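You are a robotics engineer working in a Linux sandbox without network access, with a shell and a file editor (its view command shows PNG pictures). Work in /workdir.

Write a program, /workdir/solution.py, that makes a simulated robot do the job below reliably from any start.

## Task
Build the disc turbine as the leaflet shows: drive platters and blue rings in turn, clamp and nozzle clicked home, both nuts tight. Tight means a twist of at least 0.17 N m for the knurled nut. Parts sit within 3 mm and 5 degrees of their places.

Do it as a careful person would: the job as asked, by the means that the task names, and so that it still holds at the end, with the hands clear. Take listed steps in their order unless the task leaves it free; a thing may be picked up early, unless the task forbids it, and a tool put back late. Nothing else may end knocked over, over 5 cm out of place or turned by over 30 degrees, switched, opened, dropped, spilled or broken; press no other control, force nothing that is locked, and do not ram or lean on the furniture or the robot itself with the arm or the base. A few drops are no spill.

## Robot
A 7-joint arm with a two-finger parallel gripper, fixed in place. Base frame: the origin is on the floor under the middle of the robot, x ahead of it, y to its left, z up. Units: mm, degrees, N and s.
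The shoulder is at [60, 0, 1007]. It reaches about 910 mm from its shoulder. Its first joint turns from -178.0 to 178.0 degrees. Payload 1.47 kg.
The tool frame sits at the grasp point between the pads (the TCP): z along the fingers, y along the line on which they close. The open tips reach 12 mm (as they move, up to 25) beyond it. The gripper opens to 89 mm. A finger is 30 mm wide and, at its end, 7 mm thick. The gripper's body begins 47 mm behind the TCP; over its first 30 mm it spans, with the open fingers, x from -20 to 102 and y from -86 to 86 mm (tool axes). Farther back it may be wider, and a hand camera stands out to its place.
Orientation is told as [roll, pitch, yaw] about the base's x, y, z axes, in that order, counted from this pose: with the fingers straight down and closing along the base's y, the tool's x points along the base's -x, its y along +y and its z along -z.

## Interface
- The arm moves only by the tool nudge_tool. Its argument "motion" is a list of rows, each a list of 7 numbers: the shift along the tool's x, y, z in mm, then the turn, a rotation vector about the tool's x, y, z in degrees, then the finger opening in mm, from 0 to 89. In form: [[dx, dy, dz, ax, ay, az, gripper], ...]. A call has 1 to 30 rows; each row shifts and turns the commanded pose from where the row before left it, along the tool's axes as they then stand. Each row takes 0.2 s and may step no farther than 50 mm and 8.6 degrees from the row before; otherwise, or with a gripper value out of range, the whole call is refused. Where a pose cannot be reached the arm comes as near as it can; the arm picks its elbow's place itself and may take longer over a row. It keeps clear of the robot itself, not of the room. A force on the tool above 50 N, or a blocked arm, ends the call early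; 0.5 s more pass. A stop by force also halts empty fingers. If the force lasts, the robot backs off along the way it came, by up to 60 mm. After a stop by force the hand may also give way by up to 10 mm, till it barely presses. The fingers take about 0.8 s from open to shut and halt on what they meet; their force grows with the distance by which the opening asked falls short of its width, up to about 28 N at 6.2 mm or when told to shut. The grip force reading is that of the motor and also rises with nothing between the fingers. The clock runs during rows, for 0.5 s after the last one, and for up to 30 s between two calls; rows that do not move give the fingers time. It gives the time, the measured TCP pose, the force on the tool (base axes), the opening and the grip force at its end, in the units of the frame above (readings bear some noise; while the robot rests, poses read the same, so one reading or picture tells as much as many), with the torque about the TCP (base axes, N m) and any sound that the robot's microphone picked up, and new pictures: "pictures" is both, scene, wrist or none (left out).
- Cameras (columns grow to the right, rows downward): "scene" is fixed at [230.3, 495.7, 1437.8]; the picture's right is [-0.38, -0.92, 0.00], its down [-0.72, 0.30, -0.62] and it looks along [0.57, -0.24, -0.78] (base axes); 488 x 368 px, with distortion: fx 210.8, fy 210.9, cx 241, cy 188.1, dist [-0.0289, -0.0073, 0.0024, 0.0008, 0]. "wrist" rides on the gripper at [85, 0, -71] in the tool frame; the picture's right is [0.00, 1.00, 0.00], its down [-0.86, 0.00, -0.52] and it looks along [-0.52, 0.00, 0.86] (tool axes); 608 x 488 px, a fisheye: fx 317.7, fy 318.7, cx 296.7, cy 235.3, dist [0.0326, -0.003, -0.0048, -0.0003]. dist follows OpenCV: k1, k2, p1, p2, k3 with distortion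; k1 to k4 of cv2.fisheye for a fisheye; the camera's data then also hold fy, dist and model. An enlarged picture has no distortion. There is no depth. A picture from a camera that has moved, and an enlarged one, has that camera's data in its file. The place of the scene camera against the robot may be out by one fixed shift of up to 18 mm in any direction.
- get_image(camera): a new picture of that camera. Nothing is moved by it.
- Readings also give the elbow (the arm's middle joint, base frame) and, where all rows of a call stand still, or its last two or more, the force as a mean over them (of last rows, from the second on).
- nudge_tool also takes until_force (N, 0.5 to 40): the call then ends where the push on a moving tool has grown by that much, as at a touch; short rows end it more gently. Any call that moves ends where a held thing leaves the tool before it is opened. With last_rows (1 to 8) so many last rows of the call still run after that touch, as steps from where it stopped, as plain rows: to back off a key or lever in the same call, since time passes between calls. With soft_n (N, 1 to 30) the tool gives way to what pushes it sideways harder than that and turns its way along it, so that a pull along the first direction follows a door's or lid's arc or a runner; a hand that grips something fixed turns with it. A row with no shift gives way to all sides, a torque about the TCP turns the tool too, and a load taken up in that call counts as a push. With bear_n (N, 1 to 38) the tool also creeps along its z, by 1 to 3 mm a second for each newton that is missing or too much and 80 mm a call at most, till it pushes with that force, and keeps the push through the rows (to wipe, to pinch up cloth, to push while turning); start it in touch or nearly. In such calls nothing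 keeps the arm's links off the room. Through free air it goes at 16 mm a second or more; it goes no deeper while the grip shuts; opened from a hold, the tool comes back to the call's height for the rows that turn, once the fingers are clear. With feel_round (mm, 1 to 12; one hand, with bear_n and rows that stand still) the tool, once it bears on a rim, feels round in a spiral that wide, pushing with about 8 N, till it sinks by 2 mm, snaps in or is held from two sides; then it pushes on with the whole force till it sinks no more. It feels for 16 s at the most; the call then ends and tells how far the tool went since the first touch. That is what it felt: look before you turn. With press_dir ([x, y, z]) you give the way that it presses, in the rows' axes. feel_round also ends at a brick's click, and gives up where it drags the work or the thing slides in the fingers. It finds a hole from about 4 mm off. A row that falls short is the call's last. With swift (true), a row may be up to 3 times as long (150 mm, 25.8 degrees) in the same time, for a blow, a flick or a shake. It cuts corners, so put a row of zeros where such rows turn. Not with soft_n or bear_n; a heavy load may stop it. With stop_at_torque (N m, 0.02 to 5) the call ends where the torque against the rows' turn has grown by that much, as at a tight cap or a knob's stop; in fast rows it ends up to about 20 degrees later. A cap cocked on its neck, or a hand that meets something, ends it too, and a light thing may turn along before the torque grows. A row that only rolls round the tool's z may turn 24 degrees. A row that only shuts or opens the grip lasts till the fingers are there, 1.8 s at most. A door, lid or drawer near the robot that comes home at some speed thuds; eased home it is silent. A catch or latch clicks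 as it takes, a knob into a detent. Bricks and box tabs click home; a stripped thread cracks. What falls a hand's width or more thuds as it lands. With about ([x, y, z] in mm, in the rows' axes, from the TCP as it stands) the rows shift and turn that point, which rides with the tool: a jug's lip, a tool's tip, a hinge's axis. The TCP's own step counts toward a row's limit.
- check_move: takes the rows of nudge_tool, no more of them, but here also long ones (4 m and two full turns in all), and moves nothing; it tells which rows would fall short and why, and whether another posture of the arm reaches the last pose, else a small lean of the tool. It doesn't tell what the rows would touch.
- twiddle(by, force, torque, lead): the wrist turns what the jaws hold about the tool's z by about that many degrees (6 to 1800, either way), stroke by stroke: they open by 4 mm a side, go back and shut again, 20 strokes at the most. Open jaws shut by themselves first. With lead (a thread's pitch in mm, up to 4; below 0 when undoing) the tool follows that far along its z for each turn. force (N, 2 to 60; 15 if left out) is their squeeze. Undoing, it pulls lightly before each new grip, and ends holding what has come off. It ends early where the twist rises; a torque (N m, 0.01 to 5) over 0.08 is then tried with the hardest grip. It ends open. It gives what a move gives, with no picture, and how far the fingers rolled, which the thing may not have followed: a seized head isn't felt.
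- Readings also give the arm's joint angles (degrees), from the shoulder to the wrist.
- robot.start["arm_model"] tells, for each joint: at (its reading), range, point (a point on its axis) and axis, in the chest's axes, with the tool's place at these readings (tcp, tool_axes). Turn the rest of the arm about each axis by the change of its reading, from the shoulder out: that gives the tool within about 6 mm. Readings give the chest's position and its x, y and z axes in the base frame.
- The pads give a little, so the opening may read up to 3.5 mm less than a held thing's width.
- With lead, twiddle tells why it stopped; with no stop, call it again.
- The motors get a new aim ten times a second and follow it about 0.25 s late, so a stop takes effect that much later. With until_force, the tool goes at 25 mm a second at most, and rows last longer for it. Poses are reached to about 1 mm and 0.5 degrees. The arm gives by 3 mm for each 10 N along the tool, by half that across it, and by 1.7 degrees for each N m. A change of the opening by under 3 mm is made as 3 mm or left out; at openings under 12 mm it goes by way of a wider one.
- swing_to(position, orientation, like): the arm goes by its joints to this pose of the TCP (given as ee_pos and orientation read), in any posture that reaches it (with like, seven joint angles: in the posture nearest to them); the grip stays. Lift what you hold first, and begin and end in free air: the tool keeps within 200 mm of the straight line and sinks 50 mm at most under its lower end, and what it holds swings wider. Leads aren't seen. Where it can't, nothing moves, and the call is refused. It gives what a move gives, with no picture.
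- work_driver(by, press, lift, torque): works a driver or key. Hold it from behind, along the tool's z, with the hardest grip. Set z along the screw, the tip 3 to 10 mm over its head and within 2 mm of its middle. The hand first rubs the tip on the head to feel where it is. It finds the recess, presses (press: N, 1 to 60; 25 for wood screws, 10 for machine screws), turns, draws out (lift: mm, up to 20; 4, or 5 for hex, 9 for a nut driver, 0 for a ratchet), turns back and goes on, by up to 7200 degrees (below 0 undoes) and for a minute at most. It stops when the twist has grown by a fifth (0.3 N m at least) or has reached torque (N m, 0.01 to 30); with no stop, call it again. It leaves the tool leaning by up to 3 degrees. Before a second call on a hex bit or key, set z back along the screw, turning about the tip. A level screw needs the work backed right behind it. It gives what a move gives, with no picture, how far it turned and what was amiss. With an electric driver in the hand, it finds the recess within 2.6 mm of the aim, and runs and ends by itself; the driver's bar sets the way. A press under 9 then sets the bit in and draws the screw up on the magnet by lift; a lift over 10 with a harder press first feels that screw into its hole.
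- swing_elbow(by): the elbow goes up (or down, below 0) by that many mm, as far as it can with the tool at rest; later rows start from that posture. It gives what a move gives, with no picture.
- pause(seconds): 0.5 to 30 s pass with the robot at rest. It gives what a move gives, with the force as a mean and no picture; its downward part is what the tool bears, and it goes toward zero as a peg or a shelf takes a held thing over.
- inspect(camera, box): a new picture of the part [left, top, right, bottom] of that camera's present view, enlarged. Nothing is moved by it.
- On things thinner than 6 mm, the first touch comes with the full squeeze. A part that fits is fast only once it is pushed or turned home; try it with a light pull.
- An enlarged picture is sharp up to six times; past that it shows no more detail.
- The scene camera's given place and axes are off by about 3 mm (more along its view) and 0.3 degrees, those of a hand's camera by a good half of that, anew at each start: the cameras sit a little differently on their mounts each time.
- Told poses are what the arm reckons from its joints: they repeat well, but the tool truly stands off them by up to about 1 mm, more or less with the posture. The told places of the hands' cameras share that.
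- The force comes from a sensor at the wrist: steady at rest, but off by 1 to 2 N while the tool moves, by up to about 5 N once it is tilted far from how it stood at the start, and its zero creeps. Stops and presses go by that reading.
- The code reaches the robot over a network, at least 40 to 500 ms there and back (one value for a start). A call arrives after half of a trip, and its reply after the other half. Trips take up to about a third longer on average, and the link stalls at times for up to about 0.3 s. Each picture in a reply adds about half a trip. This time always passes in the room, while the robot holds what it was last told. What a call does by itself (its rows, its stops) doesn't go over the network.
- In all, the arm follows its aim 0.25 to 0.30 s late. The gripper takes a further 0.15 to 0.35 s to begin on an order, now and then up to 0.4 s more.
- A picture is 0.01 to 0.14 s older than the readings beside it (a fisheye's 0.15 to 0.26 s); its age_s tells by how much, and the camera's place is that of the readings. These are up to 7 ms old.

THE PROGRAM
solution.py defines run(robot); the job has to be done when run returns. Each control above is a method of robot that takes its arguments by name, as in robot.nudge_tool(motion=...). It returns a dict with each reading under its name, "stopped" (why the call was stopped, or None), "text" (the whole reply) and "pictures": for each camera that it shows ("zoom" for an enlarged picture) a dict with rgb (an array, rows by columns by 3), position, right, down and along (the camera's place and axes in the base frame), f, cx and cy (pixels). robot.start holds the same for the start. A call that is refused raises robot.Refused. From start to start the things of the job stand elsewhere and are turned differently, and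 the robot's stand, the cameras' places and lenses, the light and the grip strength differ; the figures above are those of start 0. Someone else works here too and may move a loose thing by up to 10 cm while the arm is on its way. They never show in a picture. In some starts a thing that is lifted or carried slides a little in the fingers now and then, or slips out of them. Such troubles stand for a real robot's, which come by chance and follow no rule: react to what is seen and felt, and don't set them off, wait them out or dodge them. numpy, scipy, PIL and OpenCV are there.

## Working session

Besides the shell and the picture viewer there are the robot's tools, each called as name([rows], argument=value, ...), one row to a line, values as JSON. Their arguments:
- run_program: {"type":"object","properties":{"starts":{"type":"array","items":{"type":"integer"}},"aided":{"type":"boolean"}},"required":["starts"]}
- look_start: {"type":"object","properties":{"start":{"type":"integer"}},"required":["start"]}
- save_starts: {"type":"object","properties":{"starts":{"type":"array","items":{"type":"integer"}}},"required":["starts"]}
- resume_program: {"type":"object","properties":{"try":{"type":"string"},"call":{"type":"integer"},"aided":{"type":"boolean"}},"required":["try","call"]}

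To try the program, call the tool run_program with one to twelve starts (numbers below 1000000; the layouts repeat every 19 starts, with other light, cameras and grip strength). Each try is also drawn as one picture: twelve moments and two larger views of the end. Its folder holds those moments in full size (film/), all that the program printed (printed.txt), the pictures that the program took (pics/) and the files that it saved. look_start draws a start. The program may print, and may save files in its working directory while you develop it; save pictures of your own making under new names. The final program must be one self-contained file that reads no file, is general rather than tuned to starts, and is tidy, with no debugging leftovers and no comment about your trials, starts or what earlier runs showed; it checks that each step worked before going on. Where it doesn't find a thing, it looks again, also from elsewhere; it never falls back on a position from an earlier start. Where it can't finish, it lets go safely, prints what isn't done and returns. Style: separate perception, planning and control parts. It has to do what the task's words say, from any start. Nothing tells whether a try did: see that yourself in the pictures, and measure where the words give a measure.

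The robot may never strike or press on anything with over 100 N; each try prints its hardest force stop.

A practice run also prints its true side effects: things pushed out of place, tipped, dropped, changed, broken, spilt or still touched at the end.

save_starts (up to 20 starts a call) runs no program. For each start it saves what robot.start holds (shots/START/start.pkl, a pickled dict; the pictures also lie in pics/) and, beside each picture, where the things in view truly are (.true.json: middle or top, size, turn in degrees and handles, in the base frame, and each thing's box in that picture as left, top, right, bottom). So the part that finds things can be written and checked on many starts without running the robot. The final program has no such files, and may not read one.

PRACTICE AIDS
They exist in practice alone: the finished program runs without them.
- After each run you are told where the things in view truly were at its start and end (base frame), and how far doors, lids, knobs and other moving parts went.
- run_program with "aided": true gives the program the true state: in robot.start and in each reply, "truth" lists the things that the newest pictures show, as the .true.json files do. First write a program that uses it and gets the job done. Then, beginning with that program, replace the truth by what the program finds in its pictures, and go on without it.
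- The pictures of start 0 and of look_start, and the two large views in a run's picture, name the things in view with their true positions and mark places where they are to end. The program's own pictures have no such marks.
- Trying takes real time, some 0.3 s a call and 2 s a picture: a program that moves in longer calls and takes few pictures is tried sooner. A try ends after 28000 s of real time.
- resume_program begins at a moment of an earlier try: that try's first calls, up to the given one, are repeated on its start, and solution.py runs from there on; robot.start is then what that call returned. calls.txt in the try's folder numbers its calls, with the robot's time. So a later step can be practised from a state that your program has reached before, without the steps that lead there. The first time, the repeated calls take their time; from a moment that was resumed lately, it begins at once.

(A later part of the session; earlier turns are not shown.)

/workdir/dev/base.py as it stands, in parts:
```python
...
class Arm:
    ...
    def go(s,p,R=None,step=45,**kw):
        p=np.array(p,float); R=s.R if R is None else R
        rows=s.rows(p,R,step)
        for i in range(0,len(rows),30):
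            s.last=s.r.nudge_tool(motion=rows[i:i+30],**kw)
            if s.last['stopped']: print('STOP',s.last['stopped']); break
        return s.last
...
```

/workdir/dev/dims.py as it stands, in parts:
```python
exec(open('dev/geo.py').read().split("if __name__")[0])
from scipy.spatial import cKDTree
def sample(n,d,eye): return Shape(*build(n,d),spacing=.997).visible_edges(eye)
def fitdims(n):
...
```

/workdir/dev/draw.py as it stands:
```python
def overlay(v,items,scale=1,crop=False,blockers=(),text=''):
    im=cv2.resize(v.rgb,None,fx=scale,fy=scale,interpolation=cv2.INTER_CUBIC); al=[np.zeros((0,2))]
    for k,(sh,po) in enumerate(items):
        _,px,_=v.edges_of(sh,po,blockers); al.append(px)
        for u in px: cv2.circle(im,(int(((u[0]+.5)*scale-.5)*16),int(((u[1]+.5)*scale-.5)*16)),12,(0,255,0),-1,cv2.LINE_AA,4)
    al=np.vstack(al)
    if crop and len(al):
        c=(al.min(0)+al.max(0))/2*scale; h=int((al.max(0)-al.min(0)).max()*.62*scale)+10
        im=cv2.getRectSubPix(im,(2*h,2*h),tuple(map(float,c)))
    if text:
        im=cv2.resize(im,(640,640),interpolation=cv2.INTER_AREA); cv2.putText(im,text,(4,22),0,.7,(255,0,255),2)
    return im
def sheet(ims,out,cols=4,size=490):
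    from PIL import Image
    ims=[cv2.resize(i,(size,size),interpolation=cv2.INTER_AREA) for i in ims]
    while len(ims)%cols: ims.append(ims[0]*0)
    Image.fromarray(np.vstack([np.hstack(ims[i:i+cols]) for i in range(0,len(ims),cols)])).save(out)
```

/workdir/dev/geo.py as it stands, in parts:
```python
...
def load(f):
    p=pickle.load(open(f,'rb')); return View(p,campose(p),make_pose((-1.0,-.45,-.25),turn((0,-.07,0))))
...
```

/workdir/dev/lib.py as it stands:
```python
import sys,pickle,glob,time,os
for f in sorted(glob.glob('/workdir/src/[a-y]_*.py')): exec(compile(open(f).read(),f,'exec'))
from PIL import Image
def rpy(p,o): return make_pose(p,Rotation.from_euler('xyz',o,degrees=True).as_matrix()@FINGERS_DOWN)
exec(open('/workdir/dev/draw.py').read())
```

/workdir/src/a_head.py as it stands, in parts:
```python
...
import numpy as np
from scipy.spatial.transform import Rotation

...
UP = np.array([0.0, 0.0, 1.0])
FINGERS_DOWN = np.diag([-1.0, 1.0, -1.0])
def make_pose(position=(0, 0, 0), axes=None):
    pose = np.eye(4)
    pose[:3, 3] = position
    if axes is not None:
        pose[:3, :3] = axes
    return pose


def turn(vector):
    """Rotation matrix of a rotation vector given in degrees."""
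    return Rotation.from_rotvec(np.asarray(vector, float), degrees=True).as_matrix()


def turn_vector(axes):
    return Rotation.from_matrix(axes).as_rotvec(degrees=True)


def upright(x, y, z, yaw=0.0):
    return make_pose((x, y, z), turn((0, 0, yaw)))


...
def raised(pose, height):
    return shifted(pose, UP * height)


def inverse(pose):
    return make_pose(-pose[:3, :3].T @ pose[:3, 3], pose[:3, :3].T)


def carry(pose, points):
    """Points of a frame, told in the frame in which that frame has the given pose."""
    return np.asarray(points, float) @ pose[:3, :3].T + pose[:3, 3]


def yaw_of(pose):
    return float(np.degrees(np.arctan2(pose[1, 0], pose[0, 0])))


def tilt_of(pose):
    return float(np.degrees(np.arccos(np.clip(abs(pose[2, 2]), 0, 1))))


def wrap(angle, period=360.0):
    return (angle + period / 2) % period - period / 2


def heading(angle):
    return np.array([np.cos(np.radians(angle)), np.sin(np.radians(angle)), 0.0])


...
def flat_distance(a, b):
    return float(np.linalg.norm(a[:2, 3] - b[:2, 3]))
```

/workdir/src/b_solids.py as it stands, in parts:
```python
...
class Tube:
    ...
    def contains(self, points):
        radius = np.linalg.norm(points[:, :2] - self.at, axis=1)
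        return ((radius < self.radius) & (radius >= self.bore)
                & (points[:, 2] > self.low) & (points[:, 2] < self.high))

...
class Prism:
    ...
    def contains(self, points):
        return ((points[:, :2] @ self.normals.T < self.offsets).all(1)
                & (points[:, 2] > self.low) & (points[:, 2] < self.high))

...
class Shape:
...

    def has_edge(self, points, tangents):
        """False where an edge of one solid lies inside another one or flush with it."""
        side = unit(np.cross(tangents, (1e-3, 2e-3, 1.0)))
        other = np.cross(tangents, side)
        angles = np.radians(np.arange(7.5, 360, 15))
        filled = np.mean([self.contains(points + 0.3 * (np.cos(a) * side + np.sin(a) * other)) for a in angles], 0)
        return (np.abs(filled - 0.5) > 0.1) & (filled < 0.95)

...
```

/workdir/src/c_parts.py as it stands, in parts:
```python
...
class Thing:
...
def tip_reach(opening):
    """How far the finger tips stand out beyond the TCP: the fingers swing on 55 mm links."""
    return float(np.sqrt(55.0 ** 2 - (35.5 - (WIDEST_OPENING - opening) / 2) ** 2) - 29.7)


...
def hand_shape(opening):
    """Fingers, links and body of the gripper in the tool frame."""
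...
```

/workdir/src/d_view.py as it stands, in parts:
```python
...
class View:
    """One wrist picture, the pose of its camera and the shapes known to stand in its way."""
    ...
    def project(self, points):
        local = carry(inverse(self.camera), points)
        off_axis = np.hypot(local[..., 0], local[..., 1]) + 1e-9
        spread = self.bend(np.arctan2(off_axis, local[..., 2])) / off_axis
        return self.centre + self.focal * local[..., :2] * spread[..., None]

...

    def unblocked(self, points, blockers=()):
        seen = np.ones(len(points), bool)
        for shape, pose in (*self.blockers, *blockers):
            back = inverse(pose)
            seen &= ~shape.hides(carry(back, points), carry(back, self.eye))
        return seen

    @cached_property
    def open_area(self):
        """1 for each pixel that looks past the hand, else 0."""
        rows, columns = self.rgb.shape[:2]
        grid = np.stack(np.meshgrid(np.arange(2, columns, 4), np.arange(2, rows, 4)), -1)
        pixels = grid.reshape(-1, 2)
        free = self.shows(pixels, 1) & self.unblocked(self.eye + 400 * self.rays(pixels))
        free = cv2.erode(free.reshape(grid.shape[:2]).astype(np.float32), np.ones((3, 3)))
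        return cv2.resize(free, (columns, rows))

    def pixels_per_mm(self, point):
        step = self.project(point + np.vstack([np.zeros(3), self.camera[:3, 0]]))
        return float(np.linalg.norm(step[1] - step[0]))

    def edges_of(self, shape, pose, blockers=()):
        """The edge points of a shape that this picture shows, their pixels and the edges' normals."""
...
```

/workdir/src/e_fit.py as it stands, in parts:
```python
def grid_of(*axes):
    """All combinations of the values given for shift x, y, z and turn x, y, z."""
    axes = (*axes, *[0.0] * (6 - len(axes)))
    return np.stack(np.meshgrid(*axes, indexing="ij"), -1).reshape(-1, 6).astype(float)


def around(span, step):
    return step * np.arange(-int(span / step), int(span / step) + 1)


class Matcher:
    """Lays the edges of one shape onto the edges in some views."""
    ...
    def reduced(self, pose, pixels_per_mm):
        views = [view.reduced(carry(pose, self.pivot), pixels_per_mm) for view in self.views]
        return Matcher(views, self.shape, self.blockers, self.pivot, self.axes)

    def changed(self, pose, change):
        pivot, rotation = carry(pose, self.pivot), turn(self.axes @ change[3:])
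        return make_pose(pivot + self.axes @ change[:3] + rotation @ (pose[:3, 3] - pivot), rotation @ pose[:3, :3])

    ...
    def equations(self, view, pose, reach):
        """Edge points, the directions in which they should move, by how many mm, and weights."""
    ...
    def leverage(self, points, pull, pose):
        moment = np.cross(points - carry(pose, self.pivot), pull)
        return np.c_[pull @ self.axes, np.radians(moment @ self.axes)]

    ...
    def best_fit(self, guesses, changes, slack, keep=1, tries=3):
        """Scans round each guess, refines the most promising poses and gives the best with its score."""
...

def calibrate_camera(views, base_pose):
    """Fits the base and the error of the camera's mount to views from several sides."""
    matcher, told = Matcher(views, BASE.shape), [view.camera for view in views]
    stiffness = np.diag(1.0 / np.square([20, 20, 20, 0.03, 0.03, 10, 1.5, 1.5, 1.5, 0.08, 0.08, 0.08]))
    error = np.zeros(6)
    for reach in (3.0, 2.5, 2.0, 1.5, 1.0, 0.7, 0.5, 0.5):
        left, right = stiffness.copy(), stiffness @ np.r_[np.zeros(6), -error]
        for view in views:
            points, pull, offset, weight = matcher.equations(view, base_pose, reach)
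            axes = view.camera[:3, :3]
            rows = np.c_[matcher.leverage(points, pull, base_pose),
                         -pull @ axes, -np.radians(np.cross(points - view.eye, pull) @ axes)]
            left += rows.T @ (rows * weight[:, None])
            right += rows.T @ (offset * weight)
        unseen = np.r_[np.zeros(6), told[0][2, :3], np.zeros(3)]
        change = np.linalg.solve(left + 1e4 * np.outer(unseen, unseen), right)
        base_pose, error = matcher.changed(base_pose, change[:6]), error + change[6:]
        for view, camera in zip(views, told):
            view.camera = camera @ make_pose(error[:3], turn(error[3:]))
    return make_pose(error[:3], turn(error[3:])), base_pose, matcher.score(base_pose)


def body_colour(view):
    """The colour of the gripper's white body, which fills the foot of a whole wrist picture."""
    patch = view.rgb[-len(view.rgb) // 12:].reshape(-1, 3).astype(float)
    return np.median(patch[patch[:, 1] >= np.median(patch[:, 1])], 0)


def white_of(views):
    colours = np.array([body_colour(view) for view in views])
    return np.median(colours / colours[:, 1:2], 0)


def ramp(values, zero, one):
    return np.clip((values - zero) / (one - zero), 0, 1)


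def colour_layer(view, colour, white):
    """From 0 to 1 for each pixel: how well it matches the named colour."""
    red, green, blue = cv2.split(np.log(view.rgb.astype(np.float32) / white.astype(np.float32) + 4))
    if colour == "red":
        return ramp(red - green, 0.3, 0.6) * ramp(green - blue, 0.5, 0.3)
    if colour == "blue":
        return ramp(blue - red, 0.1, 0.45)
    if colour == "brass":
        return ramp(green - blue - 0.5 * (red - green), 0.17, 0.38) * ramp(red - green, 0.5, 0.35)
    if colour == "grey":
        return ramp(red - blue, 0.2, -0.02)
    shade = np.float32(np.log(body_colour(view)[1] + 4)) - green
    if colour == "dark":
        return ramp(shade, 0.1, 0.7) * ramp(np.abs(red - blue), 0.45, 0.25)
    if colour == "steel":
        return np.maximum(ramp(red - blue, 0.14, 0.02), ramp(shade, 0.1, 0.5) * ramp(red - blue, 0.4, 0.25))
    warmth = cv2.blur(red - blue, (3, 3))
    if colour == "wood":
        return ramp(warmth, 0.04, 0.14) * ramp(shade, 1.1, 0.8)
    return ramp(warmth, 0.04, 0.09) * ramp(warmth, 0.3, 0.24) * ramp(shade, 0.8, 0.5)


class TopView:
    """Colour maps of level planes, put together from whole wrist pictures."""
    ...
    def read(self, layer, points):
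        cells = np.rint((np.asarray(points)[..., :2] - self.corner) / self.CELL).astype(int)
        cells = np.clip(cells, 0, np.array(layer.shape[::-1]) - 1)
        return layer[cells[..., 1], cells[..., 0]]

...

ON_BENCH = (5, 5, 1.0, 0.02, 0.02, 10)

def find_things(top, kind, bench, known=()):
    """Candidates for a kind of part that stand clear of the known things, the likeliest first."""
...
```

```bash
cd /workdir && df -h . | tail -1 && cat > src/f_eyes.py <<'E'
class Eyes:
    """Takes pictures with the wrist camera and measures things in them."""

    def __init__(self, robot, arm):
        self.robot, self.arm = robot, arm
        self.lens = View.of(robot.start["pictures"]["wrist"], np.eye(4), [])
        self.mount = inverse(arm.pose) @ self.lens.camera
        self.mount_error = np.eye(4)

    def view_of(self, picture):
        return View.of(picture, self.mount_error, [(hand_shape(round(self.arm.width)), self.arm.pose)])

    def whole(self):
        return self.view_of(self.robot.get_image(camera="wrist")["pictures"]["wrist"])

    def enlarged(self, shape, pose, margin=8.0):
        """An enlarged view of the place where a shape is expected."""
        self.lens.camera = self.arm.pose @ self.mount
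        pixels = self.lens.project(carry(pose, shape.points))
        size = np.array(self.lens.rgb.shape[1::-1])
        half = np.ptp(pixels, axis=0).max() / 2 + margin * self.lens.pixels_per_mm(pose[:3, 3])
        half = np.clip(half, 40, 0.42 * size.min())
        middle = np.clip((pixels.min(0) + pixels.max(0)) / 2, half, size - half)
        box = [int(value) for value in (*(middle - half), *(middle + half))]
        return self.view_of(self.robot.inspect(camera="wrist", box=box)["pictures"]["zoom"])

    def measure(self, thing, others, view=None, span=5.0, slack=ON_BENCH):
        """A standing thing as a new picture shows it, if it is within span of where it was."""
        view = view or self.enlarged(thing.kind.shape, thing.pose, span + 3)
        view = view.reduced(thing.pose[:3, 3], 6.0)
        turns = around(2.0, 1.0) if thing.kind.period > 90 else around(30, 10) if thing.kind.period else [0]
        guesses = [thing.pose @ upright(0, 0, 0, yaw) for yaw in turns]
        matcher = Matcher([view], thing.kind.shape, blockers_near(thing, others))
        return Thing(thing.kind, *matcher.best_fit(guesses, grid_of(around(span, 1), around(span, 1)), slack, keep=2))

    def measure_held(self, kind, hold):
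        """The part between the fingers, given the pose in the tool frame that it last had."""
        tool = self.arm.pose
        expected = tool @ hold
        view = self.enlarged(kind.shape, expected).reduced(expected[:3, 3], 6.0)
        matcher = Matcher([view], kind.shape, pivot=(0, 0, max(kind.tips, 0) + 1), axes=tool[:3, :3])
        spin = 3.0 if kind.period else 0.01
        changes = grid_of(around(4, 1), around(1, 1), around(4, 1), 0, around(6, 3), around(spin, 1.5))
        return Thing(kind, *matcher.best_fit([expected], changes, (2, 1, 0.5, 0.5, 2, spin), keep=3))


def blockers_near(thing, others):
    return [(other.kind.shape, other.pose) for other in others
            if other is not thing and flat_distance(other.pose, thing.pose) < 150]


E
cat > src/g_plan.py <<'E'
# ======================================================================================
# Planning
# ======================================================================================

TRAVEL_HEIGHT = 102.0  # of the finger tips or the held part over the bench
SIDES = np.arange(30.0, 331.0, 5.0)


@dataclass(frozen=True)
class Step:
    """One part of the leaflet; seat and entry are told in the frame of the turbine's base."""
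    name: str
    kind: Kind
    seat: tuple
    entry: float            # height of the part's underside at which it meets its pin or socket
    fastening: str = ""


def assembly_steps():
    steps = [Step("hub", HUB, (0, 0, COLLAR_TOP), SPINDLE_TOP)]
    stack = COLLAR_TOP + FLANGE_TOP
    for layer in range(PLATTER.count + RING.count):
        kind = RING if layer % 2 else PLATTER
        steps.append(Step(f"{kind.name} {layer // 2 + 1}", kind, (0, 0, stack), COLLAR_TOP + HUB_SHOULDER))
        stack += kind.shape.height
    inlet, rim = PLATE_TOP + INLET_TOP, PLATE_TOP + CASING_TOP
    return steps + [
        Step("clamp", CLAMP, (0, 0, stack), COLLAR_TOP + HUB_TOP - 3.4, "click"),
        Step("casing", CASING, (0, 0, PLATE_TOP), STUD_TOP),
        Step("nozzle", NOZZLE, (0, INLET_Y, inlet - SPIGOT_LENGTH), inlet, "click"),
        Step("cover", COVER, (0, 0, rim), STUD_TOP),
        Step("nut 1", NUT, (-STUD_X, 0, rim + COVER_THICKNESS), STUD_TOP, "thread"),
        Step("nut 2", NUT, (STUD_X, 0, rim + COVER_THICKNESS), STUD_TOP, "thread")]


def hand_axes(yaw, lean=0.0):
    """Fingers down, leaning about the line on which they close; a positive lean lifts the camera."""
    return turn((0, 0, yaw)) @ FINGERS_DOWN @ turn((0, lean, 0))


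def hand_yaw(tool):
    return float(np.degrees(np.arctan2(-tool[0, 1], tool[1, 1])))


def eased(count):
    """Shares of a way at which its steps end, for a gentle start and stop."""
    speed = np.minimum(np.minimum(np.arange(1, count + 1), np.arange(count, 0, -1)), 3)
    return np.cumsum(speed) / speed.sum()


class Workspace:
    """Where the hand can go. Its side is its turn from having the camera towards the shoulder."""

    def __init__(self, start):
        model = start["arm_model"]
        points = np.array(model["point"], float)
        self.shoulder = np.array(start["chest position"]) + points[1] @ np.array(start["chest axes"])
        self.arm_length = np.linalg.norm(points[3] - points[1]) + np.linalg.norm(points[5] - points[3])
        hand = np.array(model["tcp"]) - points[5]
        self.hand_length = float(hand @ model["axis"][6])
        self.wrist_offset = float(np.linalg.norm(np.cross(hand, model["axis"][6])))

    def polar(self, pose):
        x, y = pose[:2, 3] - self.shoulder[:2]
        return float(np.degrees(np.arctan2(y, x))), float(np.hypot(x, y))

    def side_of(self, tool):
        return (self.polar(tool)[0] - hand_yaw(tool)) % 360

    def pose_at(self, azimuth, radius, height, side, lean=0.0):
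        position = self.shoulder * (1, 1, 0) + radius * heading(azimuth) + UP * height
        return make_pose(position, hand_axes(azimuth - side, lean))

    def spare_reach(self, tool):
        """By how many mm the arm could stretch further."""
        to_wrist = tool[:3, 3] - self.hand_length * tool[:3, 2] - self.shoulder
        along = to_wrist @ tool[:3, 2]
        across = np.linalg.norm(to_wrist - along * tool[:3, 2]) - self.wrist_offset
        return self.arm_length - float(np.hypot(along, across))

    def path(self, start, goal, stride):
        """Poses on an arc round the shoulder, on which the wrist does not run into its end stop."""
        def values(tool):
            lean = turn_vector(hand_axes(hand_yaw(tool)).T @ tool[:3, :3])
            return np.array([*self.polar(tool), tool[2, 3], self.side_of(tool), *lean])

        first, last = values(start), values(goal)
        change = last - first
        length = np.linalg.norm([np.radians(change[0]) * max(first[1], last[1]), *change[1:3]])
        angle = abs(change[0] - change[3]) + np.linalg.norm(change[4:])
        shares = eased(int(max(length / stride, angle / 8.0)) + 3)
        return [self.pose_at(*row[:4]) @ make_pose(axes=turn(row[4:])) for row in first + np.outer(shares, change)]


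@lru_cache(maxsize=None)
def hand_outline(opening):
    """Points on the outside of the fingers, and on the gripper and its camera, in the tool frame."""
    tip = tip_reach(opening)

    def cloud(x, y, z):
        half = grid_of(x, y, z)[:, :3]
        return np.vstack([half, half * (1, -1, 1)])

    fingers = cloud(around(15, 5), opening / 2 + np.array([0, 4.5, 9]), tip - np.arange(0, 49, 6))
    links = cloud(around(18, 6), opening / 2 + np.arange(0, 43, 6), [tip - 52, tip - 65])
    body = cloud(np.arange(-20, 21, 8), np.arange(0, 50, 8), [-47])
    camera = cloud(np.arange(24, 113, 8), np.arange(0, 25, 8), [-50, -75])
    return fingers, np.vstack([links, body, camera])


@dataclass
class Grasp:
    tool: np.ndarray   # where the hand takes the part
    opening: float
    cost: float


class Planner:
    """Chooses how the hand stands when it takes a part and when it fits it."""

    def __init__(self, space, bench_map):
        self.space, self.bench_map = space, bench_map

    @staticmethod
    def opening_for(kind):
        return min(kind.width + 12, WIDEST_OPENING)

    def rating(self, obstacles):
        """A function that tells how awkward a pose of the hand is among these obstacles."""
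        tree = cKDTree(np.vstack([carry(thing.pose, thing.kind.shape.skin) for thing in obstacles]))

        def cost(tool, opening):
            fingers, body = (carry(tool, points) for points in hand_outline(round(opening)))
            gap = min(tree.query(fingers, distance_upper_bound=30)[0].min(),
                      tree.query(body, distance_upper_bound=30)[0].min() - 4)
            side = abs(wrap(self.space.side_of(tool)))
            near = self.space.polar(tool)[1] < 400
            spare = self.space.spare_reach(make_pose((*tool[:2, 3], self.bench_map.height + 140), tool[:3, :3]))
            return (100 * ramp(gap, 4, 0) + 4 * ramp(gap, 14, 4)
                    + 100 * ramp(spare, 8, -10) + 6 * ramp(spare, 20, 8)
                    + 100 * ramp(side, 29, 10) + ((side - (90 if near else 60)) / 70) ** 2
                    + 0.25 * tilt_of(tool) + 30 * self.bench_map.leaflet_share(body))

        return cost

    def grasps(self, thing, obstacles):
        """Ways to take an upright part, the best first."""
        kind, cost = thing.kind, self.rating(obstacles)
        opening = self.opening_for(kind)
        yaws = yaw_of(thing.pose) + np.array(kind.grip_yaws) if kind.grip_yaws else self.space.polar(thing.pose)[0] - SIDES
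        far = self.space.spare_reach(make_pose(thing.pose[:3, 3] + UP * 140, FINGERS_DOWN)) < 20
        found = []
        for yaw in yaws:
            for lean in around(24, 4) if far else [0.0]:
                axes = hand_axes(yaw, lean)
                tool = make_pose(carry(thing.pose, (0, 0, kind.tips)) - tip_reach(kind.width) * axes[:, 2], axes)
                tool = raised(tool, max(0.0, 15 * abs(np.sin(np.radians(lean))) + 1 - kind.tips
                                        - (thing.pose[2, 3] - self.bench_map.height)))
                clutter = self.bench_map.clutter_share(carry(tool, hand_outline(round(opening))[0]))
                found.append(Grasp(tool, opening, cost(tool, opening) + 5 * clutter))
        return sorted(found, key=lambda grasp: grasp.cost)

    def fitting(self, kind, hold, seat, cost, side):
        """The best of the turns that a held part may have on its seat, and its cost."""
        def total(yaw):
            tool = seat @ upright(0, 0, 0, yaw) @ inverse(hold)
            facing_away = kind is CASING and self.space.polar(seat @ upright(0, 0, 0, yaw) @ upright(0, INLET_Y, 0))[1] > 660
            return cost(tool, self.opening_for(kind)) + abs(self.space.side_of(tool) - side) / 150 + 5 * facing_away

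        yaws = np.arange(0, 360, min(kind.period, 180) or 10)
        return min(((total(yaw), yaw) for yaw in yaws))[::-1]

    def best_grasp(self, thing, seat, obstacles, side):
        """The grasp that suits both the place where a part stands and its seat."""
        cost = self.rating(obstacles)

        def total(grasp):
            grasp_side = self.space.side_of(grasp.tool)
            hold = inverse(grasp.tool) @ thing.pose
            hidden = 2 * abs(hold[0, 0]) if thing.kind is COVER else 1.5 * hold[0, 1] if thing.kind is CASING else 0
            return (grasp.cost + hidden + abs(grasp_side - side) / 150
                    + self.fitting(thing.kind, hold, seat, cost, grasp_side)[1])

        grasps = self.grasps(thing, obstacles)
        return min(grasps if thing.kind.period else grasps[:12], key=total)


E
cat > src/h_arm.py <<'E'
# ======================================================================================
# Control
# ======================================================================================


class Setback(Exception):
    """A step did not go as planned."""


class Arm:
    """Moves the hand and keeps its latest readings."""

    def __init__(self, robot):
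        self.robot, self.reply = robot, robot.start
        self.aim, self.opening = self.pose, WIDEST_OPENING

    @property
    def pose(self):
        axes = Rotation.from_euler("xyz", self.reply["orientation"], degrees=True).as_matrix() @ FINGERS_DOWN
        return make_pose(self.reply["ee_pos"], axes)

    @property
    def width(self):
        return float(np.clip(self.reply["width"], 0, WIDEST_OPENING))

    def follow(self, poses, **options):
        """Runs through the poses; gives the reason for stopping early, if there was one."""
        for first in range(0, len(poses), 30):
            rows = []
            for pose in poses[first:first + 30]:
                step = inverse(self.aim) @ pose
                rows.append([float(value) for value in (*step[:3, 3], *turn_vector(step[:3, :3]), self.opening)])
                self.aim = pose
            self.reply = self.robot.nudge_tool(motion=rows, **options)
            if self.reply["stopped"] or "bear_n" in options or "soft_n" in options:
                self.aim = self.pose
            if self.reply["stopped"]:
                return self.reply["stopped"]
        return None

    def line_to(self, goal, stride, start=None, gentle=True):
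        start = self.aim if start is None else start
        shift, rotation = goal[:3, 3] - start[:3, 3], turn_vector(goal[:3, :3] @ start[:3, :3].T)
        count = int(max(np.linalg.norm(shift) / stride, np.linalg.norm(rotation) / 8.0)) + 1
        shares = eased(count + 2) if gentle else np.arange(1, count + 1) / count
        return [make_pose(start[:3, 3] + share * shift, turn(share * rotation) @ start[:3, :3]) for share in shares]

    def run(self, poses):
        """Runs through free air and comes to rest."""
        stopped = self.follow([*poses, poses[-1], poses[-1]])
        if stopped:
            raise Setback(stopped)

    def move_to(self, goal, stride=25.0):
        self.run(self.line_to(goal, stride))

    def feel_to(self, goal, force, stride=1.0, **options):
        """Moves in a line until the hand meets something; tells whether it did."""
        return self.follow(self.line_to(goal, stride, gentle=False), until_force=force, **options) is not None

    def grip(self, opening):
        self.opening = float(opening)
        self.follow([self.aim])

    def swing_to(self, goal, joints):
        orientation = Rotation.from_matrix(goal[:3, :3] @ FINGERS_DOWN).as_euler("xyz", degrees=True)
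        self.reply = self.robot.swing_to(position=goal[:3, 3].tolist(), orientation=orientation.tolist(),
                                         like=[float(angle) for angle in joints])
        self.aim = self.pose if self.reply["stopped"] else goal

    def twiddle(self, **options):
        self.reply = self.robot.twiddle(**options)
        self.aim, self.opening = self.pose, self.width


E
python3 - <<'E'
p='/workdir/src/b_solids.py'; s=open(p).read()
s=s.replace('''    def has_edge(self''','''    @cached_property
    def skin(self):
        """Points all over the shape, for keeping the hand clear of it."""
        low, high = self.points.min(0), self.points.max(0)
        grid = grid_of(*(np.arange(b - 0.5, a, -3.0) for a, b in zip(low, high)))[:, :3]
        return np.vstack([self.points[::3], grid[self.contains(grid)]])

    def has_edge(self''')
open(p,'w').write(s)
p='/workdir/src/a_head.py'; s=open(p).read()
s=s.replace('from scipy.spatial.transform','from scipy.spatial import cKDTree\nfrom scipy.spatial.transform')
open(p,'w').write(s)
p='/workdir/src/e_fit.py'; s=open(p).read()
s=s.replace('''ON_BENCH = ''','''class BenchMap:
    """Where the bench is bare, and where leaflets stand on it."""

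    def __init__(self, top, height, known):
        self.top, self.height = top, height
        self.bare = top.layer("bench", height)
        paper = (top.layer("paper", height) > 0.35).astype(np.uint8)
        for thing in known:
            centre = np.rint((thing.pose[:2, 3] - top.corner) / top.CELL).astype(int)
            cv2.circle(paper, centre.tolist(), int((thing.kind.shape.radius + 8) / top.CELL), 0, -1)
        disc = cv2.getStructuringElement(cv2.MORPH_ELLIPSE, (31, 31))
        self.leaflets = cv2.morphologyEx(cv2.morphologyEx(paper, cv2.MORPH_CLOSE, disc), cv2.MORPH_OPEN, disc)

    def clutter_share(self, points):
        return 1.0 - float(self.top.read(self.bare, points).mean())

    def leaflet_share(self, points):
        return float(self.top.read(self.leaflets, points).mean())


ON_BENCH = ''')
s=s.replace('''    if colour == "steel":''','''    if colour == "paper":
        return ramp(np.abs(red - blue), 0.08, 0.04) * ramp(shade, 0.4, 0.2)
    if colour == "steel":''')
open(p,'w').write(s)
E
cat > dev/t3.py <<'E'
exec(open('dev/lib.py').read())
ims=[]
for f in sorted(glob.glob('runs/007*/survey.pkl')):
    P=pickle.load(open(f,'rb')); t0=time.time()
    V=[View.of(p,np.eye(4),[(hand_shape(89),rpy(*p['tool']))]) for p in P]
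    top=TopView(V,white_of(V)); known=[]
    for k in KINDS: known+=find_things(top,k,740,known)[:k.count]
    bm=BenchMap(top,740,known); sp=Workspace(pickle.load(open('shots/0/start.pkl','rb'))); pl=Planner(sp,bm)
    im=np.dstack([bm.bare*200+bm.leaflets*55,bm.bare*200,bm.bare*200]).astype(np.uint8); im[bm.leaflets>0]=(120,0,0)
    base=known[0]; side=90; print(f)
    px=lambda p: tuple(np.rint((p[:2]-top.corner)/2).astype(int).tolist())
    loose=known[1:]; fixed=[base]
    for st in assembly_steps():
        t0=time.time(); th=[t for t in loose if t.kind is st.kind][0]; loose.remove(th); seat=base.pose@make_pose(st.seat)
        g=pl.best_grasp(th,seat,loose+fixed,side); hold=inverse(g.tool)@th.pose
        yaw,c=pl.fitting(th.kind,hold,seat,pl.rating(loose+fixed),sp.side_of(g.tool)); tool=seat@upright(0,0,0,yaw)@inverse(hold); side=sp.side_of(tool)
        fixed.append(Thing(th.kind,seat@upright(0,0,0,yaw)))
        print(f'  {st.name:10} r {sp.polar(th.pose)[1]:.0f} side {sp.side_of(g.tool):.0f} lean {tilt_of(g.tool):.0f} cost {g.cost:.1f} | side {side:.0f} cost {c:.1f}  {time.time()-t0:.1f}s')
        cv2.line(im,px(g.tool[:3,3]),px(carry(g.tool,(100,0,-60))),(0,0,255),1)
    ims.append(im)
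sheet(ims,'pics/m.png',3,650)
E
python3 dev/t3.py
```

```text
/dev/vda        252G  1.8G   80G   3% /
runs/007_start0/survey.pkl
  hub        r 339 side 75 lean 0 cost 0.9 | side 62 cost 0.4  1.5s
  platter 1  r 588 side 40 lean 0 cost 6.2 | side 38 cost 1.2  1.6s
  ring 1     r 521 side 330 lean 0 cost 2.4 | side 281 cost 81.4  1.4s
  platter 2  r 506 side 330 lean 0 cost 4.0 | side 305 cost 2.7  1.4s
  ring 2     r 422 side 315 lean 0 cost 1.8 | side 294 cost 81.0  1.4s
  platter 3  r 425 side 300 lean 0 cost 1.6 | side 302 cost 2.5  1.0s
  ring 3     r 471 side 325 lean 0 cost 2.1 | side 270 cost 81.4  1.2s
  platter 4  r 529 side 40 lean 0 cost 3.3 | side 46 cost 2.6  1.0s
  ring 4     r 573 side 325 lean 0 cost 2.7 | side 314 cost 81.7  0.9s
  platter 5  r 443 side 310 lean 0 cost 1.7 | side 305 cost 2.6  0.8s
  clamp      r 341 side 290 lean 0 cost 0.1 | side 288 cost 3.8  0.8s
  casing     r 497 side 276 lean 0 cost 1.1 | side 306 cost 1.0  0.0s
  nozzle     r 638 side 307 lean 0 cost 0.4 | side 322 cost 38.3  0.0s
  cover      r 663 side 325 lean 0 cost 5.1 | side 251 cost 2.7  0.2s
  nut 1      r 572 side 235 lean 0 cost 1.1 | side 283 cost 1.6  0.4s
  nut 2      r 390 side 305 lean 0 cost 0.6 | side 299 cost 1.3  0.4s
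runs/007_start1/survey.pkl
  hub        r 432 side 70 lean 0 cost 0.3 | side 29 cost 0.8  1.4s
  platter 1  r 643 side 30 lean 0 cost 3.7 | side 33 cost 1.5  1.5s
  ring 1     r 477 side 325 lean 0 cost 2.0 | side 314 cost 81.6  1.2s
  platter 2  r 621 side 330 lean 0 cost 5.1 | side 314 cost 2.7  1.2s
  ring 2     r 528 side 325 lean 0 cost 2.3 | side 311 cost 81.4  1.2s
  platter 3  r 703 side 310 lean 4 cost 5.3 | side 306 cost 3.6  1.6s
  ring 3     r 632 side 330 lean 0 cost 2.3 | side 321 cost 81.8  1.2s
  platter 4  r 559 side 325 lean 0 cost 4.6 | side 316 cost 2.6  1.0s
  ring 4     r 580 side 330 lean 0 cost 2.4 | side 293 cost 81.2  1.0s
  platter 5  r 539 side 295 lean 0 cost 2.7 | side 296 cost 2.5  0.8s
  clamp      r 426 side 300 lean 0 cost 0.0 | side 301 cost 7.9  1.0s
  casing     r 581 side 289 lean 0 cost 2.4 | side 301 cost 0.9  0.0s
  nozzle     r 492 side 54 lean 0 cost 0.0 | side 41 cost 34.5  0.0s
  cover      r 758 side 30 lean 16 cost 9.2 | side 40 cost 7.5  2.4s
  nut 1      r 504 side 65 lean 0 cost 0.0 | side 72 cost 1.4  0.3s
  nut 2      r 747 side 160 lean 12 cost 5.4 | side 87 cost 5.3  1.0s
runs/007_start15/survey.pkl
  hub        r 473 side 80 lean 0 cost 0.2 | side 74 cost 0.4  1.8s
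  platter 1  r 657 side 65 lean 0 cost 3.8 | side 47 cost 1.2  1.6s
  ring 1     r 435 side 35 lean 0 cost 2.8 | side 53 cost 81.4  1.3s
  platter 2  r 675 side 65 lean 0 cost 5.0 | side 68 cost 2.6  1.4s
  ring 2     r 493 side 30 lean 0 cost 3.1 | side 89 cost 81.9  1.1s
  platter 3  r 612 side 315 lean 0 cost 2.4 | side 313 cost 2.6  1.2s
  ring 3     r 378 side 280 lean 0 cost 3.1 | side 318 cost 80.9  0.9s
  platter 4  r 584 side 50 lean 0 cost 3.0 | side 48 cost 2.6  0.9s
  ring 4     r 551 side 35 lean 0 cost 3.5 | side 84 cost 81.9  1.1s
  platter 5  r 742 side 30 lean 12 cost 7.8 | side 48 cost 5.8  1.0s
  clamp      r 688 side 50 lean 0 cost 0.1 | side 41 cost 13.5  0.8s
  casing     r 402 side 64 lean 0 cost 1.4 | side 138 cost 2.5  0.0s
  nozzle     r 493 side 80 lean 0 cost 0.1 | side 33 cost 36.2  0.1s
  cover      r 658 side 35 lean 0 cost 5.1 | side 33 cost 1.8  0.2s
  nut 1      r 401 side 70 lean 0 cost 0.4 | side 69 cost 1.3  0.4s
  nut 2      r 410 side 80 lean 0 cost 0.3 | side 73 cost 1.3  0.3s
runs/007_start17/survey.pkl
  hub        r 401 side 80 lean 0 cost 0.5 | side 80 cost 0.4  1.5s
  platter 1  r 621 side 30 lean 0 cost 4.2 | side 31 cost 1.6  1.7s
  ring 1     r 516 side 125 lean 0 cost 3.4 | side 71 cost 81.1  1.5s
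  platter 2  r 577 side 30 lean 0 cost 4.5 | side 40 cost 2.7  1.4s
  ring 2     r 562 side 315 lean 0 cost 2.2 | side 317 cost 80.8  1.3s
  platter 3  r 535 side 320 lean 0 cost 4.1 | side 300 cost 2.7  1.4s
  ring 3     r 472 side 310 lean 0 cost 2.1 | side 290 cost 81.0  1.3s
  platter 4  r 491 side 330 lean 0 cost 2.2 | side 311 cost 2.7  1.1s
  ring 4     r 610 side 320 lean 0 cost 2.3 | side 309 cost 80.9  1.0s
  platter 5  r 450 side 300 lean 0 cost 1.5 | side 299 cost 2.5  0.7s
  clamp      r 650 side 295 lean 0 cost 0.1 | side 296 cost 3.5  1.0s
  casing     r 607 side 76 lean 0 cost 2.4 | side 207 cost 3.4  0.0s
  nozzle     r 681 side 206 lean 0 cost 2.1 | side 194 cost 38.1  0.1s
  cover      r 708 side 35 lean 4 cost 6.1 | side 62 cost 3.3  2.3s
  nut 1      r 635 side 55 lean 0 cost 0.5 | side 58 cost 1.4  0.4s
  nut 2      r 647 side 45 lean 0 cost 0.5 | side 60 cost 1.4  0.4s
runs/007_start6/survey.pkl
  hub        r 419 side 75 lean 0 cost 0.4 | side 79 cost 0.4  1.7s
  platter 1  r 629 side 295 lean 0 cost 6.3 | side 322 cost 1.4  1.7s
  ring 1     r 490 side 325 lean 0 cost 2.7 | side 314 cost 81.8  1.5s
  platter 2  r 481 side 265 lean 0 cost 4.7 | side 282 cost 2.7  1.5s
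  ring 2     r 433 side 330 lean 0 cost 3.0 | side 271 cost 82.3  1.4s
  platter 3  r 471 side 250 lean 0 cost 3.8 | side 279 cost 2.8  1.6s
  ring 3     r 378 side 330 lean 0 cost 2.9 | side 303 cost 81.3  1.1s
  platter 4  r 551 side 310 lean 0 cost 3.9 | side 303 cost 2.6  1.0s
  ring 4     r 323 side 320 lean 0 cost 2.8 | side 306 cost 81.0  0.9s
  platter 5  r 552 side 285 lean 0 cost 3.7 | side 288 cost 2.6  0.7s
  clamp      r 626 side 315 lean 0 cost 1.0 | side 276 cost 28.1  1.0s
  casing     r 457 side 108 lean 0 cost 2.1 | side 54 cost 1.2  0.0s
  nozzle     r 657 side 52 lean 0 cost 0.6 | side 38 cost 36.9  0.0s
  cover      r 646 side 30 lean 0 cost 5.2 | side 88 cost 2.3  0.2s
  nut 1      r 780 side 35 lean 24 cost 6.8 | side 284 cost 8.6  0.7s
  nut 2      r 418 side 290 lean 0 cost 0.1 | side 289 cost 1.3  0.4s
runs/007_start8/survey.pkl
  hub        r 248 side 105 lean 0 cost 1.3 | side 70 cost 0.6  1.1s
  platter 1  r 360 side 135 lean 0 cost 3.8 | side 108 cost 2.0  1.6s
  ring 1     r 406 side 105 lean 0 cost 2.8 | side 84 cost 82.0  1.2s
  platter 2  r 411 side 55 lean 0 cost 1.9 | side 55 cost 2.5  1.1s
  ring 2     r 499 side 320 lean 0 cost 2.3 | side 320 cost 81.0  1.1s
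  platter 3  r 496 side 285 lean 0 cost 1.7 | side 287 cost 2.6  1.0s
  ring 3     r 452 side 320 lean 0 cost 2.1 | side 304 cost 82.4  0.8s
  platter 4  r 446 side 330 lean 0 cost 2.7 | side 303 cost 2.7  0.9s
  ring 4     r 549 side 325 lean 0 cost 2.6 | side 302 cost 82.0  0.9s
  platter 5  r 327 side 290 lean 0 cost 1.8 | side 297 cost 2.6  0.6s
  clamp      r 337 side 280 lean 0 cost 0.0 | side 285 cost 3.6  0.8s
  casing     r 533 side 96 lean 0 cost 1.8 | side 202 cost 3.5  0.0s
  nozzle     r 336 side 247 lean 0 cost 0.5 | side 309 cost 38.5  0.0s
  cover      r 668 side 255 lean 0 cost 5.4 | side 328 cost 2.4  0.2s
  nut 1      r 567 side 60 lean 0 cost 0.1 | side 61 cost 1.3  0.4s
  nut 2      r 305 side 75 lean 0 cost 0.9 | side 69 cost 1.4  0.3s
```

View /workdir/pics/m.png

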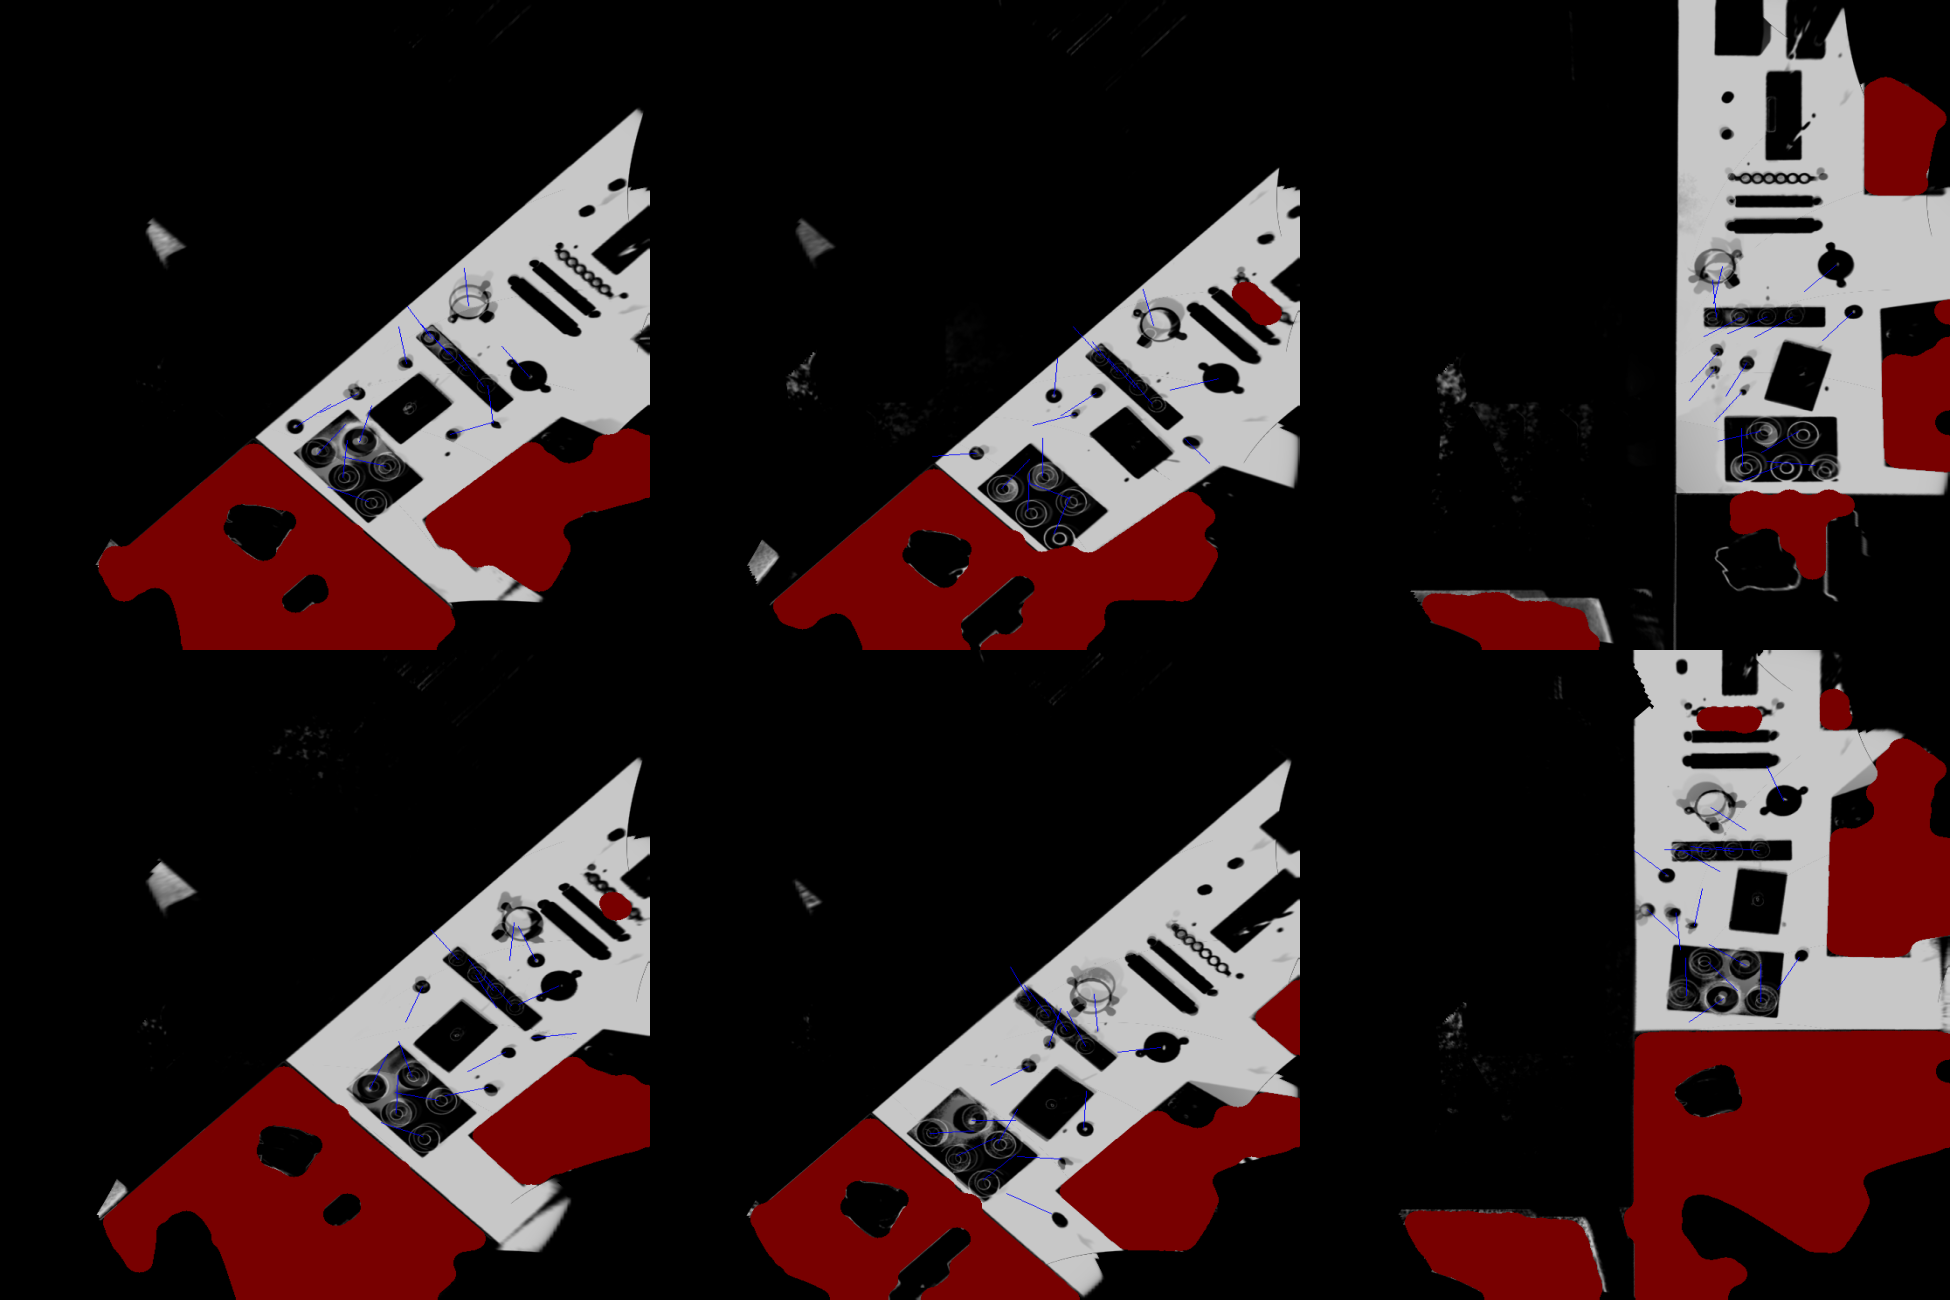

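```bash
cd /workdir && python3 - <<'E'
p='/workdir/src/e_fit.py'; s=open(p).read()
old=s[s.index('class BenchMap:'):s.index('ON_BENCH = ')]
s=s.replace(old,'''class BenchMap:
    """Where the bench is bare, and where large foreign things such as leaflets stand behind the kit."""

    def __init__(self, top, height, known, shoulder):
        def cell(point):
            return np.rint((point[:2] - top.corner) / top.CELL).astype(int).tolist()

        self.top, self.height = top, height
        self.bare = top.layer("bench", height)
        foreign = (cv2.blur(self.bare, (5, 5)) < 0.8).astype(np.uint8)
        foreign = cv2.morphologyEx(foreign, cv2.MORPH_CLOSE, np.ones((5, 5)))
        cv2.circle(foreign, cell(shoulder), int(530 / top.CELL), 0, -1)
        for thing in known:
            margin = 50 if thing.kind is PLATTER else 8
            cv2.circle(foreign, cell(thing.pose[:3, 3]), int((thing.kind.shape.radius + margin) / top.CELL), 0, -1)
        foreign = cv2.morphologyEx(foreign, cv2.MORPH_OPEN, cv2.getStructuringElement(cv2.MORPH_ELLIPSE, (45, 45)))
        self.depth = cv2.distanceTransform(foreign, cv2.DIST_L2, 3) * top.CELL

    def clutter_share(self, points):
        return 1.0 - float(self.top.read(self.bare, points).mean())

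    def overhang(self, points):
        """How far each point reaches over a large foreign thing."""
        return self.top.read(self.depth, points)


''')
s=s.replace('''    if colour == "paper":
        return ramp(np.abs(red - blue), 0.08, 0.04) * ramp(shade, 0.4, 0.2)
''','')
old=s[s.index('def calibrate_camera'):s.index('def body_colour')]
s=s.replace(old,'''def calibrate_camera(views, sightings, bench):
    """The error of the camera's mount and the base's pose, from sightings of the base from several sides."""
    matcher, told = Matcher(views, BASE.shape), [view.camera for view in views]
    rows = np.vstack([np.c_[np.eye(3)[:, :2], -camera[:3, :3]] for camera in told])
    seen = np.concatenate([pose[:3, 3] - UP * bench for pose in sightings])
    x, y, *shift = np.linalg.lstsq(rows, seen, rcond=None)[0]
    base_pose, error = upright(x, y, bench, yaw_of(sightings[0])), np.r_[shift, 0, 0, 0]
    stiffness = np.diag(1.0 / np.square([20, 20, 0.001, 0.003, 0.003, 10, 2, 2, 2, 0.08, 0.08, 0.08]))
    for reach in (1.5, 1.0, 0.7, 0.5, 0.5):
        left, right = stiffness.copy(), stiffness @ np.r_[np.zeros(6), -error]
        for view, camera in zip(views, told):
            view.camera = camera @ make_pose(error[:3], turn(error[3:]))
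            points, pull, offset, weight = matcher.equations(view, base_pose, reach)
            axes = view.camera[:3, :3]
            rows = np.c_[matcher.leverage(points, pull, base_pose),
                         -pull @ axes, -np.radians(np.cross(points - view.eye, pull) @ axes)]
            left += rows.T @ (rows * weight[:, None])
            right += rows.T @ (offset * weight)
        change = np.linalg.solve(left, right)
        base_pose, error = matcher.changed(base_pose, change[:6]), error + change[6:]
    return make_pose(error[:3], turn(error[3:])), base_pose


''')
open(p,'w').write(s)
p='/workdir/src/g_plan.py'; s=open(p).read()
old=s[s.index('            gap = min(tree'):s.index('        return cost\n')]
s=s.replace(old,'''            gaps = np.array([tree.query(points, distance_upper_bound=20)[0].min() for points in (fingers, body)]) - (0, 4)
            overhang = self.bench_map.overhang(body)
            room = (0.5 * (body[:, 2] - self.bench_map.height) - overhang).min()
            side = abs(wrap(self.space.side_of(tool)))
            near = self.space.polar(tool)[1] < 400
            spare = self.space.spare_reach(make_pose((*tool[:2, 3], self.bench_map.height + 140), tool[:3, :3]))
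            return (np.sum(100 * ramp(gaps, 4, 0) + 4 * ramp(gaps, 14, 4))
                    + 100 * ramp(room, 20, 0) + 0.1 * overhang.max()
                    + 100 * ramp(spare, 8, -10) + 6 * ramp(spare, 20, 8)
                    + 100 * ramp(side, 29, 10) + ((side - (90 if near else 60)) / 70) ** 2
                    + 0.25 * tilt_of(tool))

''')
s=s.replace("tip - np.arange(0, 49, 6)","tip - np.arange(5, 49, 6)")
open(p,'w').write(s)
E
sed -i 's/bm=BenchMap(top,740,known); sp=\(.*\); pl=/sp=\1; bm=BenchMap(top,740,known,sp.shoulder); bm.leaflets=(bm.depth>0)*1; pl=/' dev/t3.py; python3 dev/t3.py | awk '$0~/runs/ || $0!~/lean 0/ || /nozzle|casing|cover/'
```

```text
runs/007_start0/survey.pkl
  casing     r 497 side 276 lean 0 cost 1.1 | side 306 cost 1.0  0.0s
  nozzle     r 638 side 307 lean 0 cost 0.4 | side 322 cost 2.7  0.0s
  cover      r 663 side 325 lean 0 cost 5.1 | side 251 cost 1.0  0.1s
runs/007_start1/survey.pkl
  platter 3  r 703 side 315 lean 4 cost 5.3 | side 311 cost 2.1  0.8s
  casing     r 581 side 289 lean 0 cost 2.4 | side 301 cost 0.9  0.0s
  nozzle     r 492 side 294 lean 0 cost 0.1 | side 281 cost 2.7  0.0s
  cover      r 758 side 30 lean 16 cost 9.2 | side 40 cost 5.7  1.5s
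  nut 2      r 747 side 330 lean 12 cost 5.4 | side 318 cost 3.2  0.6s
runs/007_start15/survey.pkl
  platter 5  r 742 side 30 lean 12 cost 7.1 | side 58 cost 4.5  0.7s
  casing     r 402 side 64 lean 0 cost 1.4 | side 138 cost 2.5  0.0s
  nozzle     r 493 side 80 lean 0 cost 0.1 | side 93 cost 2.9  0.0s
  cover      r 658 side 35 lean 0 cost 5.1 | side 33 cost 0.2  0.1s
runs/007_start17/survey.pkl
  casing     r 607 side 76 lean 0 cost 2.4 | side 207 cost 3.4  0.0s
  nozzle     r 681 side 326 lean 0 cost 1.3 | side 314 cost 2.7  0.0s
  cover      r 708 side 300 lean 8 cost 7.0 | side 327 cost 2.9  1.5s
runs/007_start6/survey.pkl
  casing     r 457 side 108 lean 0 cost 2.1 | side 54 cost 1.1  0.0s
  nozzle     r 657 side 52 lean 0 cost 0.9 | side 38 cost 2.7  0.0s
  cover      r 646 side 35 lean 0 cost 5.1 | side 93 cost 0.6  0.1s
  nut 1      r 780 side 215 lean 24 cost 8.5 | side 74 cost 7.0  0.5s
runs/007_start8/survey.pkl
  casing     r 533 side 96 lean 0 cost 1.8 | side 202 cost 3.5  0.0s
  nozzle     r 336 side 247 lean 0 cost 0.5 | side 309 cost 3.0  0.0s
  cover      r 668 side 255 lean 0 cost 5.4 | side 328 cost 0.6  0.1s
```

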